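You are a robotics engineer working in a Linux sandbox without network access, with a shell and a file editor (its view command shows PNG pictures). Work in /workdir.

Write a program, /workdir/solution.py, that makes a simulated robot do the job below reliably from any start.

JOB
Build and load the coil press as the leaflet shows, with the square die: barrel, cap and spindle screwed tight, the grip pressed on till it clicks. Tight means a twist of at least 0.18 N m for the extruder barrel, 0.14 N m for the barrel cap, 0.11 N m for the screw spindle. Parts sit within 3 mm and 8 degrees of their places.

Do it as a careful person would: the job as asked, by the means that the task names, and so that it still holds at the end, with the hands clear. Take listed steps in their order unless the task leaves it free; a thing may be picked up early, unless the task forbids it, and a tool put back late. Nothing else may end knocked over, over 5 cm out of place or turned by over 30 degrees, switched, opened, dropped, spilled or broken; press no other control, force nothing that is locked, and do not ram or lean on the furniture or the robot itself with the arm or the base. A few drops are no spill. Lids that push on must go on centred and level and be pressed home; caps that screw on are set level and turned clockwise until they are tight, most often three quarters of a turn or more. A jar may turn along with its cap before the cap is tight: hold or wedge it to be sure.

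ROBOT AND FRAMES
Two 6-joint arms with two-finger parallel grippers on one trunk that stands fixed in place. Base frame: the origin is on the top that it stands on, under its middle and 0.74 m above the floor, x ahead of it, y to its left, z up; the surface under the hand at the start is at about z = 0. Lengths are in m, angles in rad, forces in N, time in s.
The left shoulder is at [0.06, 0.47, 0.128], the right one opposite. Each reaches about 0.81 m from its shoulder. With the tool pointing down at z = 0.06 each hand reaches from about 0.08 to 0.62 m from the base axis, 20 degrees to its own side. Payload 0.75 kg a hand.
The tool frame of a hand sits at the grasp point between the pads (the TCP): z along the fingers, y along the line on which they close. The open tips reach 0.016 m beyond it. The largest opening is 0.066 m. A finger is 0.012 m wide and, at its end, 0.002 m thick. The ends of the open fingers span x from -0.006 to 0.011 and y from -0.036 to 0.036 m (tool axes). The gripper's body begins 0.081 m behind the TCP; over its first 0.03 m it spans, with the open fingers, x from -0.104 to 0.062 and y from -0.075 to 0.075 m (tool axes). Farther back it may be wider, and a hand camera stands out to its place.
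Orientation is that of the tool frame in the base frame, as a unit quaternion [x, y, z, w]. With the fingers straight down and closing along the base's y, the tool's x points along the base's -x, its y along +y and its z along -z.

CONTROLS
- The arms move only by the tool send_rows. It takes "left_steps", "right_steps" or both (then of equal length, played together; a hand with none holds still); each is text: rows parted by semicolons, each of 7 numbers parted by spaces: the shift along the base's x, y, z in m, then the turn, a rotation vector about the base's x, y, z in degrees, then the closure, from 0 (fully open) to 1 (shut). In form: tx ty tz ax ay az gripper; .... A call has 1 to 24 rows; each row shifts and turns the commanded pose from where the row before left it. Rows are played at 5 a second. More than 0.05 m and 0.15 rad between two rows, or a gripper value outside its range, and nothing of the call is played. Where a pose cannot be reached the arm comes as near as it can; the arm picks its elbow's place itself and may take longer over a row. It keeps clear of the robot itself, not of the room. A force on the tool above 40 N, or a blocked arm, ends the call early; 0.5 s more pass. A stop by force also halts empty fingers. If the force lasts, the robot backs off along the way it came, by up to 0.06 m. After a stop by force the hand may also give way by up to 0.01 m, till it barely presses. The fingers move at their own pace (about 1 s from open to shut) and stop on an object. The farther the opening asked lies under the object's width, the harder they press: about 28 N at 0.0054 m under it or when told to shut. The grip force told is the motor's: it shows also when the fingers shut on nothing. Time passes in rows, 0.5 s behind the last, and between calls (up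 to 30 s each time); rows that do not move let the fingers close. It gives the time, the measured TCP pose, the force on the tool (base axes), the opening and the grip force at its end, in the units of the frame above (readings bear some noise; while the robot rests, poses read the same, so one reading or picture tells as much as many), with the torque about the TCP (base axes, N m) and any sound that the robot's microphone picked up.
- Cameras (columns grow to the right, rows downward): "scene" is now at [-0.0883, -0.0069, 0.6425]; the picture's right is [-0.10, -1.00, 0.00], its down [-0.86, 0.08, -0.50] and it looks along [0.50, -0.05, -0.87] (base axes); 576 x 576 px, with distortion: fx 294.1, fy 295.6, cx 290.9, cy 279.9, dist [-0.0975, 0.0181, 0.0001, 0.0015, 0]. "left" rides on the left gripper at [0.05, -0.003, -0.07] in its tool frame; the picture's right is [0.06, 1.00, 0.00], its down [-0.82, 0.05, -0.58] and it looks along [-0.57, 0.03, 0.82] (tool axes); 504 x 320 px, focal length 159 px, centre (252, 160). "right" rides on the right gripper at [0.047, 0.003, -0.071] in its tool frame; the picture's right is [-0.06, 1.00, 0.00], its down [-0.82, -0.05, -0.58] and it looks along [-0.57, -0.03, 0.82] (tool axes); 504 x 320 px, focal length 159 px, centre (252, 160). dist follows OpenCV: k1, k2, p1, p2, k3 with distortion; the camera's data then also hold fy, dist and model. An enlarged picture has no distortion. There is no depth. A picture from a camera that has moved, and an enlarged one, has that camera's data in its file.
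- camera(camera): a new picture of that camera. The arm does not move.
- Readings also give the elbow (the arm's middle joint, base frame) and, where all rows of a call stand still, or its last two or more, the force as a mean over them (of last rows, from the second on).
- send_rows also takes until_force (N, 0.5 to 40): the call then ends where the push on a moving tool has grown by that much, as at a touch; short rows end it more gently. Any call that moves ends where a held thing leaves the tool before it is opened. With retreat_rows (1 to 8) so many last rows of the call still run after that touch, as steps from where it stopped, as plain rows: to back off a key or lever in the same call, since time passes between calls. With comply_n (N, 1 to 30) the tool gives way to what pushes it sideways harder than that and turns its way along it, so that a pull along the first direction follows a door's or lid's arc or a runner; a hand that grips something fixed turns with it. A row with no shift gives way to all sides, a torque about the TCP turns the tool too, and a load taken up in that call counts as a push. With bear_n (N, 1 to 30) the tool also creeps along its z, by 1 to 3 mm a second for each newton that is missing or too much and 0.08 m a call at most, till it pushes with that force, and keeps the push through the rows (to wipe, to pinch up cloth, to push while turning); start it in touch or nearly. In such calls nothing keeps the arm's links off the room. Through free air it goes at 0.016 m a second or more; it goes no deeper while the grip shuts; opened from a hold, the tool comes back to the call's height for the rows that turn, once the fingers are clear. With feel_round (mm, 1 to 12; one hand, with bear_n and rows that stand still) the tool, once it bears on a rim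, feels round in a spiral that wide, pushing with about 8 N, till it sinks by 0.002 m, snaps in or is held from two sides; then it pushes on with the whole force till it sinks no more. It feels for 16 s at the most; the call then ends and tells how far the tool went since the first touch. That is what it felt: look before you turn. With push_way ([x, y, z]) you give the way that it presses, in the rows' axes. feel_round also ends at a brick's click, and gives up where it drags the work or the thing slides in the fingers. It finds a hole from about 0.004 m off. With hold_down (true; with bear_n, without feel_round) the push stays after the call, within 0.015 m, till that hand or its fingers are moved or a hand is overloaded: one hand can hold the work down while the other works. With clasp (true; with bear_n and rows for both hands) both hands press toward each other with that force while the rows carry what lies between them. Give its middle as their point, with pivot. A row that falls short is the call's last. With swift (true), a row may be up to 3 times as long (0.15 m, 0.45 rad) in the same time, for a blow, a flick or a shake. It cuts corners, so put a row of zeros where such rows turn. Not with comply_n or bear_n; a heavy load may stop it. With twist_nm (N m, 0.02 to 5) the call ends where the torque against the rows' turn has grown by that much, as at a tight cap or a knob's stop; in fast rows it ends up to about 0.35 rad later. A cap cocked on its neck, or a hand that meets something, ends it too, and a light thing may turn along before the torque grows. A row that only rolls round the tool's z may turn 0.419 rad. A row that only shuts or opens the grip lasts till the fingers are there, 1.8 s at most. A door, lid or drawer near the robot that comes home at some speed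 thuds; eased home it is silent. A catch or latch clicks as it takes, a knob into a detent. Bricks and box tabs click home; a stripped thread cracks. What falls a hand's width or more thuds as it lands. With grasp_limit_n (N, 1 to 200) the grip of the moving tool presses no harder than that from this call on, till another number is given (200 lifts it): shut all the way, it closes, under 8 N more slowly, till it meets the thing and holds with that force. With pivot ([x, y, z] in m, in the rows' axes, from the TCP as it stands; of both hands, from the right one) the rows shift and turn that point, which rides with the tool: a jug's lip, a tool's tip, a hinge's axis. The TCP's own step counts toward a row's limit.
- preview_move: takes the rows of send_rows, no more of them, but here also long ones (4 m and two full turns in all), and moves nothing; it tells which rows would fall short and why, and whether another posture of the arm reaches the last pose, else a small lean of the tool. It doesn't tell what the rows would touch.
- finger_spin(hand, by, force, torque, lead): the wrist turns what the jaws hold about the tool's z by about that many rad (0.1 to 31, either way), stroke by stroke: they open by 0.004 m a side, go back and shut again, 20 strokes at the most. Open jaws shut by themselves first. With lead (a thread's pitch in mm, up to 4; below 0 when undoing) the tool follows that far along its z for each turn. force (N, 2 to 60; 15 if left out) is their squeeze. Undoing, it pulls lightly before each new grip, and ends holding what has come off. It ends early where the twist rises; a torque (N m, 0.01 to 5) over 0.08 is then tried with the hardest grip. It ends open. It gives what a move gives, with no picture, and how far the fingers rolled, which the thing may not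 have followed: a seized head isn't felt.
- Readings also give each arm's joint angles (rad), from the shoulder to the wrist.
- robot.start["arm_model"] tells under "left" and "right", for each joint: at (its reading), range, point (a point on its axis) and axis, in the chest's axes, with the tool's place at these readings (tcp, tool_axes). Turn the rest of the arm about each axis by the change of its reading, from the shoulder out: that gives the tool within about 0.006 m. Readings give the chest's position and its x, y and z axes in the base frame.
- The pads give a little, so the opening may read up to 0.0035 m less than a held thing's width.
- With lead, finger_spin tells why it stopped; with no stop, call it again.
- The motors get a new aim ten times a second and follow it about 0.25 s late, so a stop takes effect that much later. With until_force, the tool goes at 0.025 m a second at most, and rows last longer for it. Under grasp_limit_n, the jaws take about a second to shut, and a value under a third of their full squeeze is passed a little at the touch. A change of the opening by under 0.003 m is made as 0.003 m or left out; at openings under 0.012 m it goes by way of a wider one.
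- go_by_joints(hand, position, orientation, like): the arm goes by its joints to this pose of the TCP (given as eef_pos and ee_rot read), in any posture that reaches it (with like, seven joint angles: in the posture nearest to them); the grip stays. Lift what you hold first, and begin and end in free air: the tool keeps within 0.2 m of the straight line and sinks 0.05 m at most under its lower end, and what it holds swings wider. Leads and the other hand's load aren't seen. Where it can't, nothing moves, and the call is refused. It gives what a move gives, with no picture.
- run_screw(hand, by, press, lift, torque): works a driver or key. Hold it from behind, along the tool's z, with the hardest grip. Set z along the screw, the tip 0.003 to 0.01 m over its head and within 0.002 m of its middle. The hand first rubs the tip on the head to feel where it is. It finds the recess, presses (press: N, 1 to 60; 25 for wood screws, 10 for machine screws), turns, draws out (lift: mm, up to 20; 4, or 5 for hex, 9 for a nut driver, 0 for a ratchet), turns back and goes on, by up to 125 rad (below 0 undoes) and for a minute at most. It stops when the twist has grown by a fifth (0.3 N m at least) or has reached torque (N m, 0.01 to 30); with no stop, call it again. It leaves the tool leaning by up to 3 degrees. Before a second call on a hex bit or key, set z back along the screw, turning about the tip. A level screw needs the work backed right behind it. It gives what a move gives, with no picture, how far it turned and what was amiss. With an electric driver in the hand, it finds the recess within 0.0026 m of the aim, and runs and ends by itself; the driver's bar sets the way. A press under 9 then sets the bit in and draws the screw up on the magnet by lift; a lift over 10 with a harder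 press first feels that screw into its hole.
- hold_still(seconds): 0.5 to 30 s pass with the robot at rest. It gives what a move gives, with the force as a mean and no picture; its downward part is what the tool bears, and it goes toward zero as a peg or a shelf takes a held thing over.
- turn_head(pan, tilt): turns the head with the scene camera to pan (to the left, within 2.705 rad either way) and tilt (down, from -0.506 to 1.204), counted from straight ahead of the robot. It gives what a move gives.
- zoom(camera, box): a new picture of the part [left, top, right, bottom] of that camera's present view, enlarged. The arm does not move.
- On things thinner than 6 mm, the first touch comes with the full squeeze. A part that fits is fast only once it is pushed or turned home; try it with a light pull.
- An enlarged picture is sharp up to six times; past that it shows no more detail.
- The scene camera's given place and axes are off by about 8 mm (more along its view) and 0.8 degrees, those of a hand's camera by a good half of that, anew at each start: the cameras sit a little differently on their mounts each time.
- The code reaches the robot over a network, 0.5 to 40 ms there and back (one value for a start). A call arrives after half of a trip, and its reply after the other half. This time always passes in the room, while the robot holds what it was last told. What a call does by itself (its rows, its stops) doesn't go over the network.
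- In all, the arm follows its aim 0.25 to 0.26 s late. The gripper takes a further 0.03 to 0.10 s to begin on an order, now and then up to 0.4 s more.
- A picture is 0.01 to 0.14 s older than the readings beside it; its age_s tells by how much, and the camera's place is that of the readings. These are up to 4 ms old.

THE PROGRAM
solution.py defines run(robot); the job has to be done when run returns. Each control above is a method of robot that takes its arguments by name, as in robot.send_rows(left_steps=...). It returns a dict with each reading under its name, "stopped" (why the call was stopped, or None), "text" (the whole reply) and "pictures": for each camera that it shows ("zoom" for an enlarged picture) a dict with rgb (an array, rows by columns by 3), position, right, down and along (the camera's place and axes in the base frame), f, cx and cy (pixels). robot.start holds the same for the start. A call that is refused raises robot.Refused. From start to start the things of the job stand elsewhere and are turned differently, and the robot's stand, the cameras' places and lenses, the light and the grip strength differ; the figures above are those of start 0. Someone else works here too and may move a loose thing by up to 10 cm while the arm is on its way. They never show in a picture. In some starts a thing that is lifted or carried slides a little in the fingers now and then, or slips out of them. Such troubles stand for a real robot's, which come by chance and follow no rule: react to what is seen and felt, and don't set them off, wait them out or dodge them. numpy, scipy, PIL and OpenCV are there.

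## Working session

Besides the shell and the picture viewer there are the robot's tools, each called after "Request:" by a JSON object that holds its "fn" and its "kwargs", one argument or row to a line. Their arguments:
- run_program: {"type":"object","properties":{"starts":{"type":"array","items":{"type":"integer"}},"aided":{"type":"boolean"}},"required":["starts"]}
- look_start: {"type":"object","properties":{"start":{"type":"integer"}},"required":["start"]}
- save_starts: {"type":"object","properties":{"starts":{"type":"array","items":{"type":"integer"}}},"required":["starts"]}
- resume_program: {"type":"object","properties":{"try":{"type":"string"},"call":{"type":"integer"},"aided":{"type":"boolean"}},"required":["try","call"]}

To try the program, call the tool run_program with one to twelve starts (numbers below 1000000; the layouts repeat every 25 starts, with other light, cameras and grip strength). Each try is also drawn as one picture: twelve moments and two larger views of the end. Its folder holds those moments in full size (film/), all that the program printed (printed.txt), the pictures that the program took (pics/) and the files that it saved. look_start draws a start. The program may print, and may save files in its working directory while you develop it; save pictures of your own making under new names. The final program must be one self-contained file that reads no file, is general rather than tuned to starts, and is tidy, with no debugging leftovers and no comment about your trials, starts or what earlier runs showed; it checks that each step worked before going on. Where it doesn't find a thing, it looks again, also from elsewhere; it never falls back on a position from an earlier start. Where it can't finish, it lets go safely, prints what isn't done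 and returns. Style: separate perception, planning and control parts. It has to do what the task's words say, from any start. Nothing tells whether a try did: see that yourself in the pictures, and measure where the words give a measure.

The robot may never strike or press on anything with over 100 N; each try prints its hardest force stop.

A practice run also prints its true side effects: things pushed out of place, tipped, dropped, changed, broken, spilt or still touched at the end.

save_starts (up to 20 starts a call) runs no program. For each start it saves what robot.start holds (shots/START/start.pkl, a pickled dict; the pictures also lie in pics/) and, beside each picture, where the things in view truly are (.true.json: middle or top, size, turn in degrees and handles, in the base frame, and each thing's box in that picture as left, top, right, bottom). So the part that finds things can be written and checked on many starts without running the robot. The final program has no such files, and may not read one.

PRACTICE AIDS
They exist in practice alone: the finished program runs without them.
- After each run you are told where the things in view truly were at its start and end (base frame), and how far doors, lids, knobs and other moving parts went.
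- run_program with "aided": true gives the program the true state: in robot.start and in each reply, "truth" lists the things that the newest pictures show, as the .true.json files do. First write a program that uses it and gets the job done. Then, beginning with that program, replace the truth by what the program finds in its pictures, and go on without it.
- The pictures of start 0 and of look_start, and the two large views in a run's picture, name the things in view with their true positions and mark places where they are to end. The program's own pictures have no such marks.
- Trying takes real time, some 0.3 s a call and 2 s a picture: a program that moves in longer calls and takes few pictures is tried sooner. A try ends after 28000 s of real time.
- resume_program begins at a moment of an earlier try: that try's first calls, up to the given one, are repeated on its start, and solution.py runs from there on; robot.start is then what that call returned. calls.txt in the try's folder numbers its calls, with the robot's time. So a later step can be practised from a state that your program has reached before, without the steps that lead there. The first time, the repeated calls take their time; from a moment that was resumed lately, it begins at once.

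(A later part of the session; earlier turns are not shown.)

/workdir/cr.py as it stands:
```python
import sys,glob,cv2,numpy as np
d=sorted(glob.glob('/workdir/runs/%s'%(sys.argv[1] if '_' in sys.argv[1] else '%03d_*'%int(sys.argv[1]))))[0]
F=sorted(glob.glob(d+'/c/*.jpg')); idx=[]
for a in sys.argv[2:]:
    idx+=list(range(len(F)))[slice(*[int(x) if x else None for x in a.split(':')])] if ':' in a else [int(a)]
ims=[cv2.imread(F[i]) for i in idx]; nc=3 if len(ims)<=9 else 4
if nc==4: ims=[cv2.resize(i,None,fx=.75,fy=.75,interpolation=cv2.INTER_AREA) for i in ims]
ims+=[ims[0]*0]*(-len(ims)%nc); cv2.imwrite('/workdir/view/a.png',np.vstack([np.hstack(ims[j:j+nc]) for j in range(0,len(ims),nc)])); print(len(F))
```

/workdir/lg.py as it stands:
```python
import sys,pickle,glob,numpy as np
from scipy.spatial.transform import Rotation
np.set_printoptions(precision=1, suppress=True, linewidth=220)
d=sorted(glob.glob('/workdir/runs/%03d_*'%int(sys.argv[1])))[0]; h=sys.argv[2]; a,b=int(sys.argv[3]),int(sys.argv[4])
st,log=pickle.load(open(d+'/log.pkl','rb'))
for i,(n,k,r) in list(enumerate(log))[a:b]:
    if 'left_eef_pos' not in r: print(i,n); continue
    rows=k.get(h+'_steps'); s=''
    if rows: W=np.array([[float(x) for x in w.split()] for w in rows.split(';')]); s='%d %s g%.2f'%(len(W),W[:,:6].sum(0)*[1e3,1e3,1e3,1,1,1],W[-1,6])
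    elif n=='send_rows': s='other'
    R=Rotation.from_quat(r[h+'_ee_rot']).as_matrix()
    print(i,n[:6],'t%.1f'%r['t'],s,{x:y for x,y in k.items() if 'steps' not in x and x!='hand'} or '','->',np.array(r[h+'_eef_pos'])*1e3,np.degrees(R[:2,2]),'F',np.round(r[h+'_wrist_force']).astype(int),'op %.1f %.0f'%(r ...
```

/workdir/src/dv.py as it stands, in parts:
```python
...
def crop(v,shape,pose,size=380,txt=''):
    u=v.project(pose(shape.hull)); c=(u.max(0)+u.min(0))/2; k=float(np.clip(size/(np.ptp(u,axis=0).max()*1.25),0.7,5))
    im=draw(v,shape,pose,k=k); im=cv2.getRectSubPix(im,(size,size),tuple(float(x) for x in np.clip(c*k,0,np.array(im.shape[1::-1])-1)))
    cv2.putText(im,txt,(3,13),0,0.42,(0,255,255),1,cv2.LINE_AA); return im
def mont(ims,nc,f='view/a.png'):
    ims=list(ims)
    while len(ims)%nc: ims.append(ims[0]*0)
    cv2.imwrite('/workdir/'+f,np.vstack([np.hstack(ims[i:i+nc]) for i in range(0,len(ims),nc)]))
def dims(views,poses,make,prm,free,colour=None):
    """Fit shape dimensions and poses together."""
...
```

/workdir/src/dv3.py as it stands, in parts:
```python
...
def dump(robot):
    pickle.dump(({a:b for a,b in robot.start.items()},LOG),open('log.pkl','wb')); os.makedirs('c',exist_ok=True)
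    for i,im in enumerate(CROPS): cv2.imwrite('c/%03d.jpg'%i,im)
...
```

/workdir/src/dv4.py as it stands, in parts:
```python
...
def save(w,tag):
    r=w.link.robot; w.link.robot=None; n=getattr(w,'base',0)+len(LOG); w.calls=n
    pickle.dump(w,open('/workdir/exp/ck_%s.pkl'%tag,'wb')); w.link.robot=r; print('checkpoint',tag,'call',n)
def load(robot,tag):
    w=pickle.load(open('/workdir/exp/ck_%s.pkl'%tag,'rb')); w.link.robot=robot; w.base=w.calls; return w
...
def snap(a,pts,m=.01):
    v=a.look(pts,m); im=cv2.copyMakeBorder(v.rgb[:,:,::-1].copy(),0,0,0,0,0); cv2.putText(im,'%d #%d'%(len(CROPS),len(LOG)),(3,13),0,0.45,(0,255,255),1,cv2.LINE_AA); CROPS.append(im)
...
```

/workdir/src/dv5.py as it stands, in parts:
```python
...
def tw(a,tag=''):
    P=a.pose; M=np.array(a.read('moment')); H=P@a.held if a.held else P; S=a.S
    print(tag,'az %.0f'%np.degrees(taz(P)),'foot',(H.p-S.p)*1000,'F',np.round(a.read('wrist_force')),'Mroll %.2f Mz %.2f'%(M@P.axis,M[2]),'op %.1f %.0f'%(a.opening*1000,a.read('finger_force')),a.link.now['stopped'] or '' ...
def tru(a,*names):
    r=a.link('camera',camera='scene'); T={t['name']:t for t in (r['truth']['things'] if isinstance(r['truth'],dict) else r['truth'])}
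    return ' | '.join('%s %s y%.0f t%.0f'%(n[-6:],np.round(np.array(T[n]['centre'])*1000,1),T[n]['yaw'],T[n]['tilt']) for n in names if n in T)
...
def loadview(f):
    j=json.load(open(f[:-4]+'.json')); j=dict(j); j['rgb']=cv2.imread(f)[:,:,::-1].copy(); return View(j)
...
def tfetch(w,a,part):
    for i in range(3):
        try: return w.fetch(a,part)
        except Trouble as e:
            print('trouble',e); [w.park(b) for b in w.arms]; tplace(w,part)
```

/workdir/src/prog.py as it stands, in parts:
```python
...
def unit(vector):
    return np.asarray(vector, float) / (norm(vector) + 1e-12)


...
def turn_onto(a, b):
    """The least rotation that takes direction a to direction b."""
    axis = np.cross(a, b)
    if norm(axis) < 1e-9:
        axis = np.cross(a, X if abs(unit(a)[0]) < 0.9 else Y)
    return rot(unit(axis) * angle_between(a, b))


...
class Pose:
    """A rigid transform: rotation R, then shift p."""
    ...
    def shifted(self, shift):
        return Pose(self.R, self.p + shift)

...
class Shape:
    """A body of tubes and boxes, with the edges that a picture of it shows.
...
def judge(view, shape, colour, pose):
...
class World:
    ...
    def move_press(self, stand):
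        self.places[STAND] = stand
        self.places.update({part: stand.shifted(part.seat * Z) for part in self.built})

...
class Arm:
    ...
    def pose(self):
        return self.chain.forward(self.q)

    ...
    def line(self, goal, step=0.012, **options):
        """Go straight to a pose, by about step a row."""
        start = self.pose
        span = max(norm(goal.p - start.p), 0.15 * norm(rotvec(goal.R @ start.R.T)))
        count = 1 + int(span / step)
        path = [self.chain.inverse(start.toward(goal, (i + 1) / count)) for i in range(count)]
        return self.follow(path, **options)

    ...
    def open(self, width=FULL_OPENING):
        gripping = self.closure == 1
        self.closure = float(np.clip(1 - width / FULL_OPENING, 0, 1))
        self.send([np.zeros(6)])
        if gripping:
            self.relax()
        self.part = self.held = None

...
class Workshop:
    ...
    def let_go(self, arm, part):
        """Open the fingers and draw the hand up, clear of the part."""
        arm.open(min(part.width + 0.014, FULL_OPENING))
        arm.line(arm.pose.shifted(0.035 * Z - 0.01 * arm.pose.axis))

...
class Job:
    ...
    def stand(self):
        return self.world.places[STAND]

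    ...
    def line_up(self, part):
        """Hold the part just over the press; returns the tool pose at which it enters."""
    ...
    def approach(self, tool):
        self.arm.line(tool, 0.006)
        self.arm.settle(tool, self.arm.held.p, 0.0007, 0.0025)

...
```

Request:
{"fn": "resume_program", "kwargs": {
  "try": "035_start0",
  "call": 591,
  "aided": true
}}

```text
start 0: the program ran to its end; ended at 1173 s after 176 calls; force stops 0; side effects: none; picture: runs/036_start0/film.png
truly, at the start (base frame, m): extruder stand middle [0.53, -0.075, 0.046], turned 90.0 degrees; sealing ring middle [0.49, -0.345, 0.023], turned 90.0 degrees; square die middle [0.58, -0.295, 0.023], turned 90.0 degrees; terracotta clay plug middle [0.366, 0.052, 0.018], turned -136.0 degrees; white clay plug middle [0.351, 0.12, 0.016], turned 93.0 degrees; extruder piston middle [0.573, 0.119, 0.022], turned -99.0 degrees; extruder barrel middle [0.436, -0.255, 0.037], turned -52.0 degrees; barrel cap middle [0.395, -0.042, 0.023], turned 157.0 degrees; screw spindle middle [0.446, 0.288, 0.012], turned 10.0 degrees; black hand grip middle [0.549, 0.27, 0.021], turned 152.0 degrees; coil press leaflet middle [0.207, -0.02, 0.133], turned 91.0 degrees; coil press ware board middle [0.51, -0.075, 0.02], turned 90.0 degrees; strap die middle [0.58, -0.225, 0.023], turned 90.0 degrees; teal t-shirt middle [0.382, 0.415, 0.035], its own corners (two of the hem, then the upper outer ends) [[0.462, 0.409, 0.002], [0.383, 0.389, 0.001], [0.364, 0.513, 0.001], [0.442, 0.342, 0.003]], the middle of its top edge [0.289, 0.467, 0.002], 18% lying open; round die middle [0.58, -0.365, 0.023], turned 90.0 degrees; blue towel middle [0.323, -0.541, 0.019], its own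 corners [[0.266, -0.623, 0.001], [0.216, -0.476, 0.002], [0.312, -0.466, 0.029], [0.437, -0.581, 0.001]], 25% lying open
truly, at the end (base frame, m): extruder stand middle [0.53, -0.076, 0.046], turned 89.0 degrees; sealing ring middle [0.529, -0.074, 0.064], turned 56.0 degrees; extruder barrel middle [0.53, -0.076, 0.114], turned -14.0 degrees; barrel cap middle [0.53, -0.076, 0.161], turned -66.0 degrees; screw spindle middle [0.446, 0.288, 0.012], turned 10.0 degrees; black hand grip middle [0.549, 0.271, 0.02], turned 152.0 degrees; coil press ware board middle [0.51, -0.075, 0.02], turned 90.0 degrees; strap die middle [0.58, -0.225, 0.023], turned 90.0 degrees; teal t-shirt middle [0.382, 0.415, 0.035], its own corners (two of the hem, then the upper outer ends) [[0.462, 0.409, 0.002], [0.383, 0.389, 0.001], [0.364, 0.513, 0.001], [0.442, 0.342, 0.003]], the middle of its top edge [0.289, 0.467, 0.002], 18% lying open; coil press leaflet middle [0.207, -0.02, 0.133], turned 91.0 degrees; round die middle [0.58, -0.365, 0.023], turned 90.0 degrees; folded teal t-shirt middle [0.545, 0.668, 0.031], turned 91.0 degrees; folded teal t-shirt middle [0.537, 0.663, 0.01], turned 89.0 degrees
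[48.   74.43 68.75]
N 13.9 M0 -0.09 0.11/0.15 0.06/0.17 0.14/0.31 [ -0.05   1.24 158.28] el cap [530. -75. 168.] y-10 t0 |  stand [530. -75.  46.] y90 t0
N 13.5 M0 -0.02 0.08/0.16 0.14/0.12 0.10/0.25 [  0.36   1.45 158.  ] el cap [530. -75. 167.] y-81 t0 |  stand [530. -75.  46.] y90 t0
N 13.3 M0 0.04 0.09/0.15 0.13/0.17 0.10/0.30 [ -0.62   1.17 156.41] el cap [530. -75. 166.] y-153 t0 |  stand [530. -75.  46.] y90 t0
N 13.8 M0 0.02 0.16/0.11 0.14/0.16 0.10/0.30 [ -0.77   1.2  157.1 ] el cap [530. -75. 166.] y140 t0 |  stand [530. -75.  46.] y90 t0
N 13.6 M0 -0.02 0.12/0.15 0.10/0.16 0.08/0.24 [ -2.44   1.03 154.7 ] el cap [530. -75. 165.] y74 t0 |  stand [530. -75.  46.] y90 t0
N 13.1 M0 -0.03 0.07/0.17 0.14/0.16 0.03/0.31 [ -0.45   1.09 154.57] el cap [530. -75. 165.] y4 t0 |  stand [530. -75.  46.] y90 t0
N 12.9 M0 0.03 0.10/0.20 0.14/0.18 -0.05/0.34 [  1.35   1.26 156.54] el cap [530. -75. 164.] y-69 t0 |  stand [530. -75.  46.] y90 t0
N 14.5 M0 -0.02 0.09/0.15 0.11/0.17 0.16/0.28 [  0.07   1.13 155.79] el cap [530. -75. 164.] y-139 t0 |  stand [530. -75.  46.] y90 t0
N 13.6 M0 -0.14 0.04/0.17 0.15/0.14 0.12/0.29 [ -1.06   0.88 154.06] el cap [530. -75. 163.] y141 t0 |  stand [530. -75.  46.] y90 t0
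N 14.3 M0 0.06 0.14/0.16 0.11/0.17 -0.04/0.27 [ -1.07   0.83 153.63] el cap [530. -75. 162.] y75 t0 |  stand [530. -75.  46.] y90 t0
N 12.4 M0 -0.09 0.10/0.19 0.08/0.15 0.04/0.26 [ -0.63   1.05 151.48] el cap [530. -75. 162.] y3 t0 |  stand [530. -75.  46.] y90 t0
N 13.0 M0 -0.05 -0.06/0.19 -0.04/0.27 -0.28/0.51 [  0.28   0.95 153.44] el cap [530. -76. 161.] y-63 t0 |  stand [530. -76.  46.] y90 t0
N 14.0 M0 -0.04 -0.11/0.34 -0.14/0.32 -0.22/0.59 [ -1.16   0.45 150.5 ] el cap [530. -76. 161.] y-65 t0 |  stand [530. -76.  46.] y89 t0
N 13.7 M0 -0.03 -0.13/0.50 -0.09/0.35 -0.22/0.63 [ -2.45   0.34 150.7 ] el cap [530. -76. 161.] y-66 t0 |  stand [530. -76.  46.] y89 t0
checkpoint cap1 call 767
```

```bash
cd /workdir
cat > solution.py <<'E'
import sys; sys.path.insert(0,'/workdir/src')
from dv5 import *
def run(robot):
  try:
    w=load(robot,'cap1'); L,a=w.arms; job=Job(w,a); a.S=job.stand
    w.world.built.append(CAP); w.world.move_press(job.stand); w.let_go(a,CAP)
    tfetch(w,a,SPINDLE); save(w,'spheld')
    tool=job.line_up(SPINDLE); save(w,'spover')
    job.approach(tool.shifted(.004*Z)); snap(a,job.stand.at(.16)[None],.03)
    for d in (0,.004,.008):
        a.line(tool.shifted(-d*Z),.002,force=-1*Z); tw(a); print(tru(a,SPINDLE.name,CAP.name))
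    snap(a,job.stand.at(.16)[None],.03)
    save(w,'spdown')
  finally: dump(robot)
E
```

```text
(no output)
```

Request:
{"fn": "resume_program", "kwargs": {
  "try": "036_start0",
  "call": 767,
  "aided": true
}}

```text
start 0: the program ran to its end; ended at 1346 s after 79 calls; force stops 1, the hardest at 45 N; side effects: extruder spindle is still touched; picture: runs/037_start0/film.png
truly, at the start (base frame, m): extruder stand middle [0.53, -0.075, 0.046], turned 90.0 degrees; sealing ring middle [0.49, -0.345, 0.023], turned 90.0 degrees; square die middle [0.58, -0.295, 0.023], turned 90.0 degrees; terracotta clay plug middle [0.366, 0.052, 0.018], turned -136.0 degrees; white clay plug middle [0.351, 0.12, 0.016], turned 93.0 degrees; extruder piston middle [0.573, 0.119, 0.022], turned -99.0 degrees; extruder barrel middle [0.436, -0.255, 0.037], turned -52.0 degrees; barrel cap middle [0.395, -0.042, 0.023], turned 157.0 degrees; screw spindle middle [0.446, 0.288, 0.012], turned 10.0 degrees; black hand grip middle [0.549, 0.27, 0.021], turned 152.0 degrees; coil press leaflet middle [0.207, -0.02, 0.133], turned 91.0 degrees; coil press ware board middle [0.51, -0.075, 0.02], turned 90.0 degrees; strap die middle [0.58, -0.225, 0.023], turned 90.0 degrees; teal t-shirt middle [0.382, 0.415, 0.035], its own corners (two of the hem, then the upper outer ends) [[0.462, 0.409, 0.002], [0.383, 0.389, 0.001], [0.364, 0.513, 0.001], [0.442, 0.342, 0.003]], the middle of its top edge [0.289, 0.467, 0.002], 18% lying open; round die middle [0.58, -0.365, 0.023], turned 90.0 degrees; blue towel middle [0.323, -0.541, 0.019], its own corners [[0.266, -0.623, 0.001], [0.216, -0.476, 0.002], [0.312, -0.466, 0.029], [0.437, -0.581, 0.001]],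 25% lying open
truly, at the end (base frame, m): extruder stand middle [0.53, -0.076, 0.046], turned 89.0 degrees; sealing ring middle [0.529, -0.074, 0.064], turned 56.0 degrees; extruder barrel middle [0.53, -0.076, 0.114], turned -14.0 degrees; barrel cap middle [0.53, -0.076, 0.161], turned -66.0 degrees; screw spindle middle [0.53, -0.084, 0.211], turned -130.0 degrees; black hand grip middle [0.549, 0.271, 0.02], turned 152.0 degrees; coil press ware board middle [0.51, -0.075, 0.02], turned 90.0 degrees; strap die middle [0.58, -0.225, 0.023], turned 90.0 degrees; teal t-shirt middle [0.382, 0.415, 0.035], its own corners (two of the hem, then the upper outer ends) [[0.462, 0.409, 0.002], [0.383, 0.389, 0.001], [0.364, 0.513, 0.001], [0.442, 0.342, 0.003]], the middle of its top edge [0.289, 0.467, 0.002], 18% lying open; round die middle [0.58, -0.365, 0.023], turned 90.0 degrees; coil press leaflet middle [0.201, -0.022, 0.133], turned 93.0 degrees; folded teal t-shirt middle [0.545, 0.668, 0.031], turned 91.0 degrees; folded teal t-shirt middle [0.537, 0.663, 0.01], turned 89.0 degrees
 c0 #8 l  spindle [480.9 269.4  14.5][-0.87  0.5   0.  ] e0.67 c0.91 s1.00
ferry left 1.3 s cost 2.8
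 c1 #12 l  spindle [481.1 270.1  15.8][-0.88  0.48  0.01] e0.46 c1.00 s1.00
 c2 #19 l  spindle [476.5 269.4  40.3][-0.86  0.5   0.1 ] e0.58 c1.00 s0.82
 c3 #20 l  spindle [476.5 269.5  40.4][-0.86  0.5   0.1 ] e0.62 c1.00 s0.82
pick l screw spindle cost 2.8 lean 90 tool [-0.13 -0.22 -0.97] held [52.9  0.  23.6][-1.   -0.   -0.09] op 0.027 -> [420. 104.  26.][-0. -1.  0.]
 c4 #24 l  spindle [418.4 100.8  63.2][ 0.02 -1.    0.02] e0.44 c1.00 s0.82
 c5 #25 l  spindle [426.9  92.5  38.1][-0.08 -0.94  0.33] e0.60 c1.00 s0.88
 c6 #35 r  spindle [415.3 120.3   8.3][ 0.09 -0.98  0.15] e0.74 c0.81 s1.00
ferry right 6.3 s cost inf
 c7 #41 l  spindle [421.6 110.8   4.5][ 0.05 -0.98  0.18] e0.49 c0.88 s1.00
ferry left 3.3 s cost inf
trouble no hand can take the screw spindle as it lies
 c8 #49 r  spindle [413.9 117.4  15. ][ 0.04 -0.98  0.21] e0.57 c0.86 s1.00
 c9 #52 r  spindle [414.  116.2   9.7][ 0.1  -0.99  0.14] e0.62 c1.00 s1.00
 c10 #62 r  spindle [417.6 113.4  42.5][ 0.1  -0.98  0.16] e0.66 c1.00 s0.87
pick r screw spindle cost 2.1 lean 56 tool [ 0.2   0.39 -0.9 ] held [41.2 -0.7 49.2][-0.82  0.02 -0.58] op 0.027 -> [529.2 -75.7 174.7][0. 0. 1.]
checkpoint spheld call 829
 c11 #65 r stand [528.4 -77.   14.3][ 0. -0.  1.] e0.89 c1.00 s0.55
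 c12 #67 r  spindle [527.5 -79.8 194.6][0.02 0.02 1.  ] e0.60 c1.00 s0.84
checkpoint spover call 834
 az 74 foot [  0.56  -1.94 161.94] F [-13.  -6.  -4.] Mroll -0.07 Mz -0.10 op 27.0 28  ['stops so far: 1, the hardest at 45 N']
pindle [529. -85. 211.] y-130 t3 | el cap [530. -76. 161.] y-66 t0
 az 74 foot [  1.1    0.54 162.04] F [ 0. -1.  5.] Mroll -0.02 Mz -0.02 op 27.0 28  ['stops so far: 1, the hardest at 45 N']
pindle [530. -84. 211.] y-130 t2 | el cap [530. -76. 161.] y-66 t0
 az 74 foot [  1.35   1.62 162.05] F [ 7.  1. 10.] Mroll 0.03 Mz 0.30 op 27.0 28  ['stops so far: 1, the hardest at 45 N']
pindle [530. -84. 211.] y-130 t2 | el cap [530. -76. 161.] y-66 t0
checkpoint spdown call 846
```

```bash
cd /workdir && python cr.py 37 0:15; python lg.py 37 left 0 45 | grep -n "N\b\|force" | head; python lg.py 37 right 28 66 | cut -c1-200
```

```text
15
28 send_r t1232.4 other  -> [ 297.1 -593.   287. ] [ 0.1 -2.4] F [ 2 -2  0] op 65.9 0 
29 send_r t1233.3 1 [0. 0. 0. 0. 0. 0.] g0.00  -> [ 297.1 -592.9  287. ] [ 0.1 -2.4] F [ 3 -1  0] op 65.9 0 
30 send_r t1238.9 other  -> [ 297.  -592.9  287.2] [ 0.3 -2.4] F [ 2 -1  0] op 65.9 0 
31 send_r t1243.4 other  -> [ 296.9 -592.8  287.4] [ 0.3 -2.4] F [ 2 -1  1] op 65.9 0 
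32 send_r t1249.2 24 [186.5 300.9 -57.2  20.7 -21.7 -34.1] g0.00  -> [ 478.4 -295.2  228.9] [21.6  9.1] F [-12  -5  -4] op 65.9 0 
33 send_r t1254.5 24 [ -82.   308.4 -145.8   29.    10.5  -15. ] g0.00  -> [397.2  12.8  81.4] [18.7 27.1] F [ -9 -11   1] op 65.9 0 
34 zoom
35 send_r t1262.5 other  -> [398.   13.7  81.1] [18.7 27.3] F [-4 -6  3] op 65.9 0 
36 send_r t1268.1 24 [  74.1 -341.9  152.4  -33.   -10.8   16.8] g0.00  -> [ 477.6 -324.5  224.3] [20.6  6.7] F [15  6  3] op 65.9 0 
37 send_r t1273.4 24 [-178.4 -269.4   43.9  -17.5   22.7   31.3] g0.00  -> [ 300.3 -596.3  278.3] [-0.6 -2.5] F [11 -4  5] op 65.9 0 
38 send_r t1278.8 other  -> [ 299.2 -596.1  278. ] [-0.7 -2.4] F [ 9 -2  3] op 65.9 0 
39 send_r t1282.7 other  -> [ 298.7 -596.1  278. ] [-0.7 -2.4] F [ 7 -2  2] op 65.9 0 
40 zoom
41 send_r t1291.8 other  -> [ 298.2 -596.   278.4] [-0.6 -2.5] F [ 5 -1  1] op 65.9 0 
42 send_r t1295.7 other  -> [ 297.9 -595.9  278.6] [-0.6 -2.5] F [ 3 -1  0] op 65.9 0 
43 camera
44 send_r t1296.8 1 [0. 0. 0. 0. 0. 0.] g0.00  -> [ 297.9 -595.9  278.7] [-0.6 -2.5] F [ 6 -1  1] op 65.9 0 
45 send_r t1302.4 24 [189.1 295.  -49.5  18.8 -22.1 -32.4] g0.00  -> [ 481.9 -302.1  228.3] [21.2  7.6] F [-12  -5  -4] op 65.9 0 
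46 send_r t1307.8 24 [ -91.7  333.6 -147.    30.8   10.6  -15.8] g0.00  -> [391.   29.6  80.3] [18.2 27.2] F [ -9 -14   0] op 65.9 0 
47 send_r t1308.6 1 [0. 0. 0. 0. 0. 0.] g0.00  -> [391.2  30.1  80.6] [18.3 27.2] F [-5 -8  3] op 65.9 0 
48 zoom
49 send_r t1310.3 1 [0. 0. 0. 0. 0. 0.] g0.27  -> [391.5  30.6  80.6] [18.3 27.2] F [ -7 -12   0] op 48.5 0 
50 send_r t1313.1 11 [ 23.2  24.8 -10.5  -9.    3.6   6.4] g0.27  -> [413.6  55.9  69.9] [12.2 21.4] F [-15 -21  -1] op 48.5 0 
51 zoom
52 send_r t1314.7 5 [  1.6  -2.5 -51.8   3.5   1.1   3.5] g0.27  -> [416.5  57.3  30. ] [10.6 25.9] F [ 8 10 13] op 48.5 0 
53 send_r t1315.7 2 [-0.3 -2.  -9.3 -0.6  0.3  0.2] g0.27  -> [416.8  57.8  29.9] [10.6 26.4] F [ 0 -1 14] op 48.5 0 
54 send_r t1316.6 2 [-0.6 -2.6 -9.3 -0.8  0.3  0.2] g0.27  -> [416.9  57.8  30. ] [10.4 26.5] F [-11 -15  16] op 48.1 0 
55 send_r t1317.5 2 [-0.4 -2.9 -9.6 -0.9  0.3 -0.3] g0.27  -> [417.   57.8  30. ] [10.4 26.5] F [-12 -16  21] op 48.5 0 
56 send_r t1318.4 2 [-0.8 -2.6 -9.4 -0.9  0.3 -0.1] g0.27  -> [417.3  57.6  29.9] [10.5 26.4] F [-15 -20  26] op 48.5 0 
57 send_r t1319.4 2 [-1.1 -2.3 -9.3 -1.  -0.   0.8] g0.27  -> [417.3  57.7  30. ] [10.7 26.4] F [-5 -5 35] op 48.5 0 
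58 send_r t1320.2 2 [-1.1 -2.3 -9.3 -0.8  0.4  0.2] g0.27  -> [417.4  58.8  29.9] [10.8 26.5] F [1 2 2] op 48.5 1 stopped in row 2 (right hand): the force on the tool passed its limit at 45 N (the rea
59 send_r t1321.4 1 [0. 0. 0. 0. 0. 0.] g1.00 {'grasp_limit_n': 200} -> [417.5  58.9  30. ] [10.8 26.5] F [2 4 1] op 27.0 28 
60 send_r t1322.7 4 [ 3.4 -1.1 55.8  1.  -0.6 -0.3] g1.00  -> [418.1  56.1  62.5] [10.4 25.6] F [ 5  8 -8] op 27.0 28 
61 zoom
62 send_r t1328.7 24 [  40.5 -124.   163.8   -3.   -44.1   63.5] g1.00  -> [467.5 -60.1 235.4] [ 7.  36.3] F [15 13  1] op 27.0 28 
63 send_r t1333.8 23 [ 82.2 -91.9   1.2  -3.1 -58.   48.8] g1.00  -> [ 544.8 -155.5  257.1] [11.  43.4] F [-19  -6  -7] op 27.0 27 
64 zoom
65 send_r t1336.7 10 [-21.4  66.8  -9.    1.7  -0.4  -0.9] g1.00  -> [524.9 -90.3 248.7] [12.2 44.1] F [-13  -7  -3] op 27.0 28 
```

View /workdir/view/a.png

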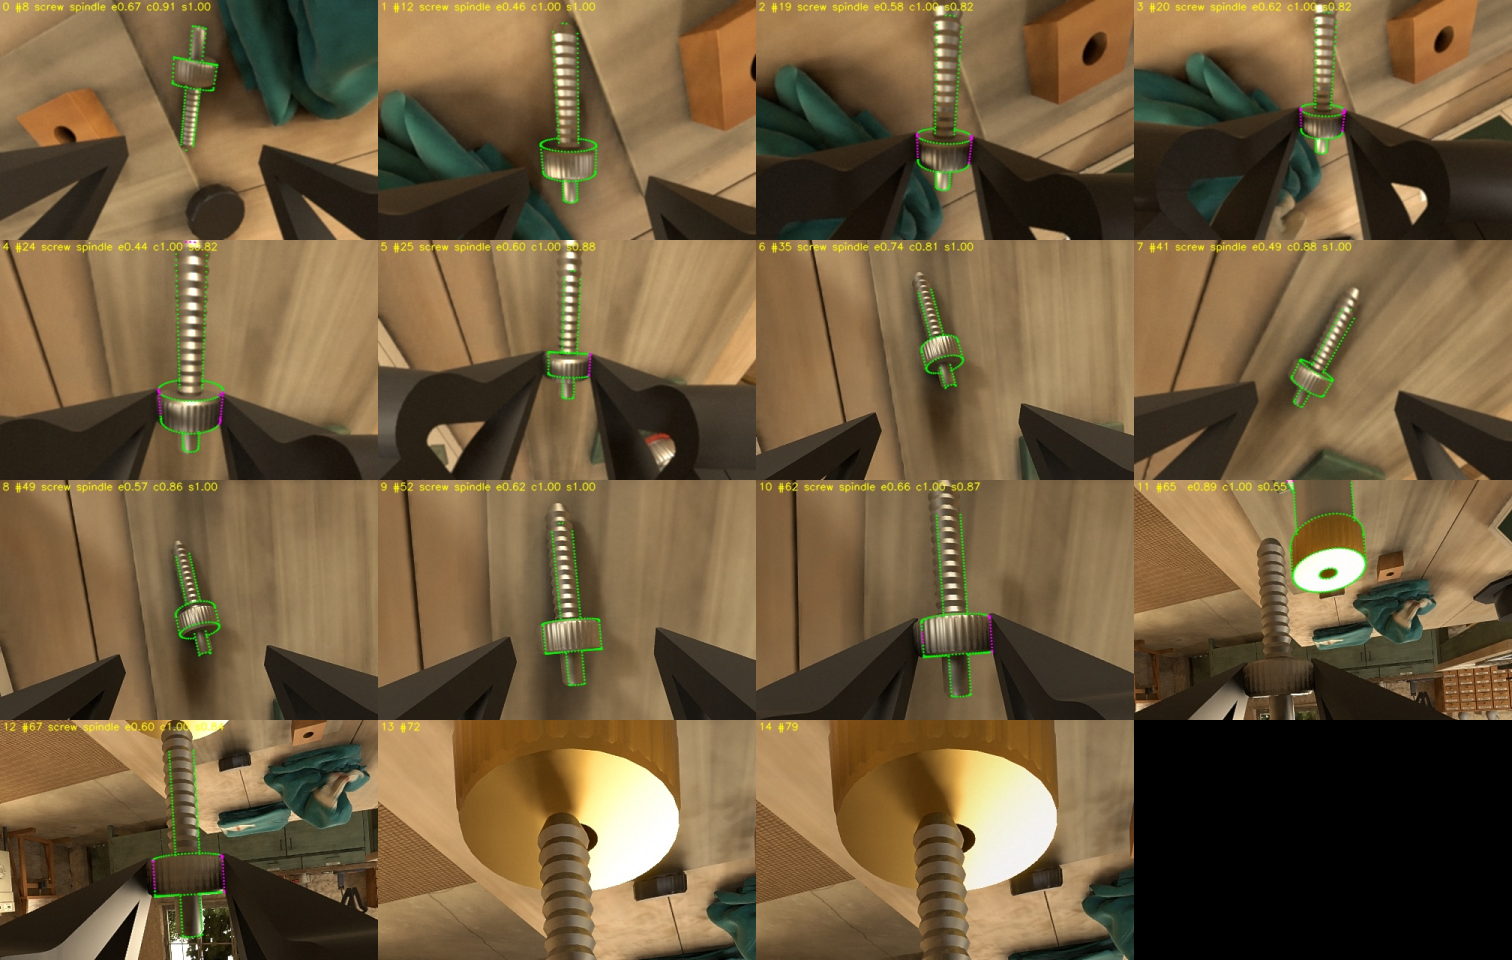

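```bash
cd /workdir && ls runs/037_start0/pics | head -60; cat exp/f1.py; cat grid.py
```

```text
842_scene.json
842_scene.png
850_zoom.json
850_zoom.png
854_zoom.json
854_zoom.png
861_zoom.json
861_zoom.png
862_zoom.json
862_zoom.png
866_zoom.json
866_zoom.png
867_zoom.json
867_zoom.png
878_zoom.json
878_zoom.png
884_zoom.json
884_zoom.png
887_scene.json
887_scene.png
892_zoom.json
892_zoom.png
895_zoom.json
895_zoom.png
905_zoom.json
905_zoom.png
908_zoom.json
908_zoom.png
910_zoom.json
910_zoom.png
915_zoom.json
915_zoom.png
917_scene.json
917_scene.png
919_scene.json
919_scene.png
921_scene.json
921_scene.png
922_zoom.json
922_zoom.png
import sys; sys.path.insert(0,'/workdir/src')
from dv5 import *
F=sorted(glob.glob('/workdir/runs/027_start0/pics/*zoom*.png')); print(json.load(open(F[1][:-4]+'.json')).keys())
V=[loadview(F[i]) for i in (5,6,10)]; P=[]
for v in V:
    best=None
    for d in (.09,.12,.16):
        c=v.pose.p+unit(v.ray(v.size/2))*d; g=[Pose(turn_onto(Z,ax),c-ax*.047) for a in around(16) for e in (-.4,0,.4) for ax in [unit(v.pose.R@[np.cos(a),np.sin(a),e])]]
        s=prog._l(v,BARREL.shape,'steel',g,.04) if 0 else dv3._locate(v,BARREL.shape,'steel',g,.04)
        if not best or s.score>best.score: best=s
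    P.append(best.pose); print(round(best.edges,2),end=' ')
mk=lambda o:Shape(tubes=[(0,o.hc,22.1,o.rc-.1),(18,95,17.3,min(o.rt,o.rtop))],flanks=[(0,o.hc,o.rc),(o.hc,85,o.rt)],circles=[(0,o.r0),(o.hc,o.r1),(o.hc,o.rt),(95,o.rtop)])
prm,sh,P2=dims(V,P,mk,dict(hc=21,rc=26.7,rt=21,rtop=21,r0=26.7,r1=26.7),['hc','rc','rt','rtop','r0','r1']); print(prm,[round(judge(v,sh,None,p).edges,2) for v,p in zip(V,P2)])
mont([crop(v,sh,p,500) for v,p in zip(V,P2)],3)
import cv2,numpy as np,sys
out=sys.argv[1]; nc=int(sys.argv[2]); ims=[cv2.imread(f) for f in sys.argv[3:]]
h=max(i.shape[0] for i in ims); w=max(i.shape[1] for i in ims)
ims=[cv2.copyMakeBorder(i,0,h-i.shape[0],0,w-i.shape[1],0) for i in ims]
import os
for i,f in zip(ims,sys.argv[3:]): cv2.putText(i,os.path.basename(f)[:-4],(5,15),0,0.5,(0,255,255),1)
while len(ims)%nc: ims.append(np.zeros_like(ims[0]))
cv2.imwrite(out,np.vstack([np.hstack(ims[i:i+nc]) for i in range(0,len(ims),nc)]))
```

```bash
cd /workdir && P=runs/037_start0/pics; python grid.py view/a.png 3 $P/850_zoom.png $P/854_zoom.png $P/895_zoom.png $P/908_zoom.png $P/910_zoom.png $P/922_zoom.png; ls view | head -30
```

```text
a.png
b.png
m1.png
r0.png
```

View /workdir/view/a.png

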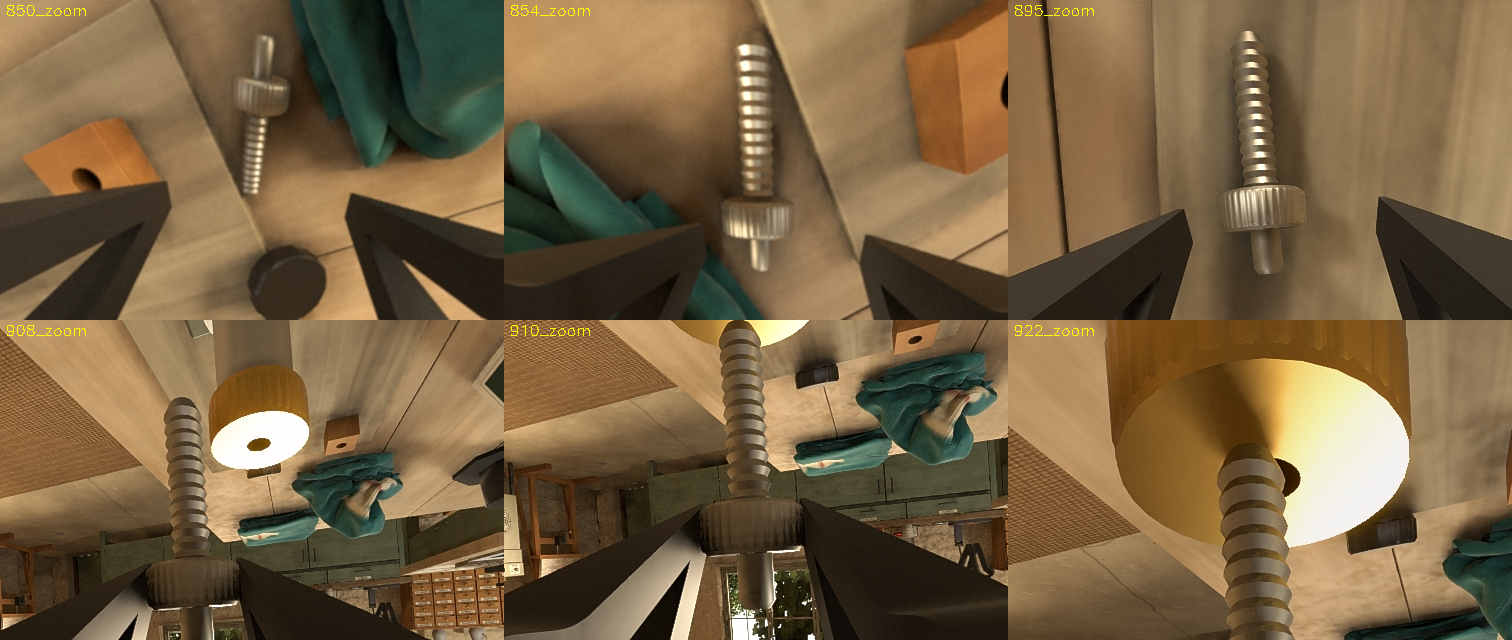

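```bash
cd /workdir && cat > exp/g1.py <<'E'
import sys; sys.path.insert(0,'/workdir/src')
from dv5 import *
P='/workdir/runs/037_start0/pics/'
ims=[]
for n,x0 in (('895',190),('910',170),('854',170),('905',170)):
    v=loadview(P+n+'_zoom.png'); print(n,v.f,v.centre)
    im=cv2.resize(v.rgb[:,x0:x0+130,::-1],None,fx=3,fy=3,interpolation=cv2.INTER_CUBIC)
    for y in range(0,320,20): cv2.putText(im,str(y),(0,int(3*y+1)+4),0,.35,(0,255,255)); cv2.line(im,(25,3*y+1),(35,3*y+1),(0,255,255))
    for x in range(x0,x0+130,20): cv2.putText(im,str(x),(3*(x-x0)-8,945),0,.35,(0,255,255)); cv2.line(im,(3*(x-x0)+1,950),(3*(x-x0)+1,959),(0,255,255))
    ims.append(im)
mont(ims,4)
E
python exp/g1.py
```

```text
895 364.3 [292.2 263. ]
910 317.9 [265.3 233.7]
854 307.6 [293.9 309.6]
905 319.4 [280.4 233.6]
```

View /workdir/view/a.png

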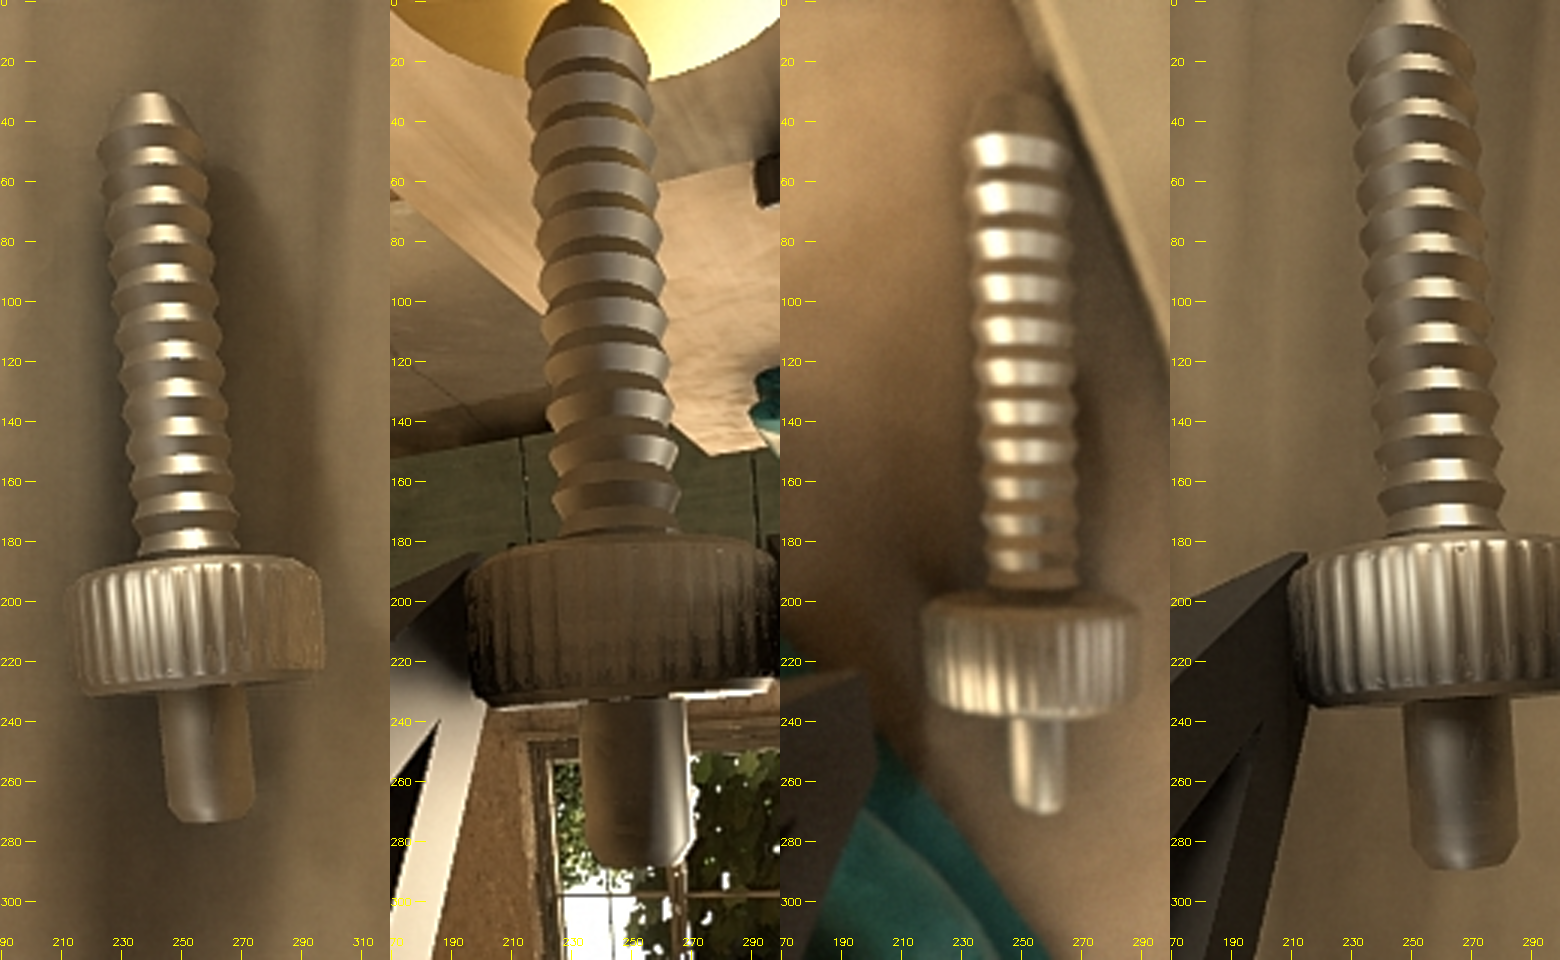

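```bash
cd /workdir && cat > exp/g2.py <<'E'
import sys; sys.path.insert(0,'/workdir/src')
from dv5 import *
P='/workdir/runs/037_start0/pics/'
V=[loadview(P+n+'_zoom.png') for n in ('895','910','854','905','908','878','892','850')]
def mk(o):
    return Shape(tubes=[(0,o.c0,0,o.rr-.1),(o.c0,o.c1,0,13.9),(o.c0,78,0,o.rp-.1)],
      circles=[(0,o.rt),(o.c0+.5,13.7),(o.c1-.5,13.7),(77.5,o.rp-.4)]+[(o.z0+o.p*i,o.rc) for i in range(11)]+[(o.zr+o.p*i,o.rr) for i in range(12)],
      flanks=[(o.c0+1,o.c1-1,14),(o.c1,76.5,o.rp)])
prm=dict(c0=50,c1=64,rr=4.7,rc=5.7,rt=2.7,rp=4.5,z0=6,zr=3.5,p=4)
o=type('o',(),prm); sh=mk(o); Ps=[]
for v in V:
    best=None
    for d in (.085,.10,.12,.14,.17):
        c=v.pose.p+unit(v.ray(v.size/2))*d; g=[Pose(turn_onto(Z,ax),c-ax*.04) for a in np.r_[np.arange(-.4,.41,.1)+np.pi/2,np.arange(-.4,.41,.2)-np.pi/2] for e in (-.6,-.3,0,.3,.6) for ax in [unit(v.pose.R@[np.cos(a),np.sin(a),e])]]
        s=dv3._locate(v,sh,None,g,.04,keep=6)
        if not best or s.score>best.score: best=s
    Ps.append(best.pose); print(round(best.edges,2),end=' ')
pickle.dump((V,Ps),open('/workdir/exp/g2.pkl','wb'))
prm,sh,P2=dims(V,Ps,mk,prm,['c0','c1','rr','rc','rt','rp','z0','zr','p']); print(prm,[round(judge(v,sh,None,p).edges,2) for v,p in zip(V,P2)])
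mont([crop(v,sh,p,440) for v,p in zip(V,P2)],4)
E
time python exp/g2.py
```

```text
0.54 0.58 0.46 0.53 0.53 0.57 0.58 0.59 {'c0': 48.59, 'c1': 62.94, 'rr': 5.03, 'rc': 5.79, 'rt': 2.7, 'rp': 4.79, 'z0': 5.34, 'zr': 3.49, 'p': 3.94} [0.65, 0.74, 0.58, 0.65, 0.47, 0.57, 0.62, 0.57]
real	0m24.194s
user	0m25.075s
sys	0m0.160s
```

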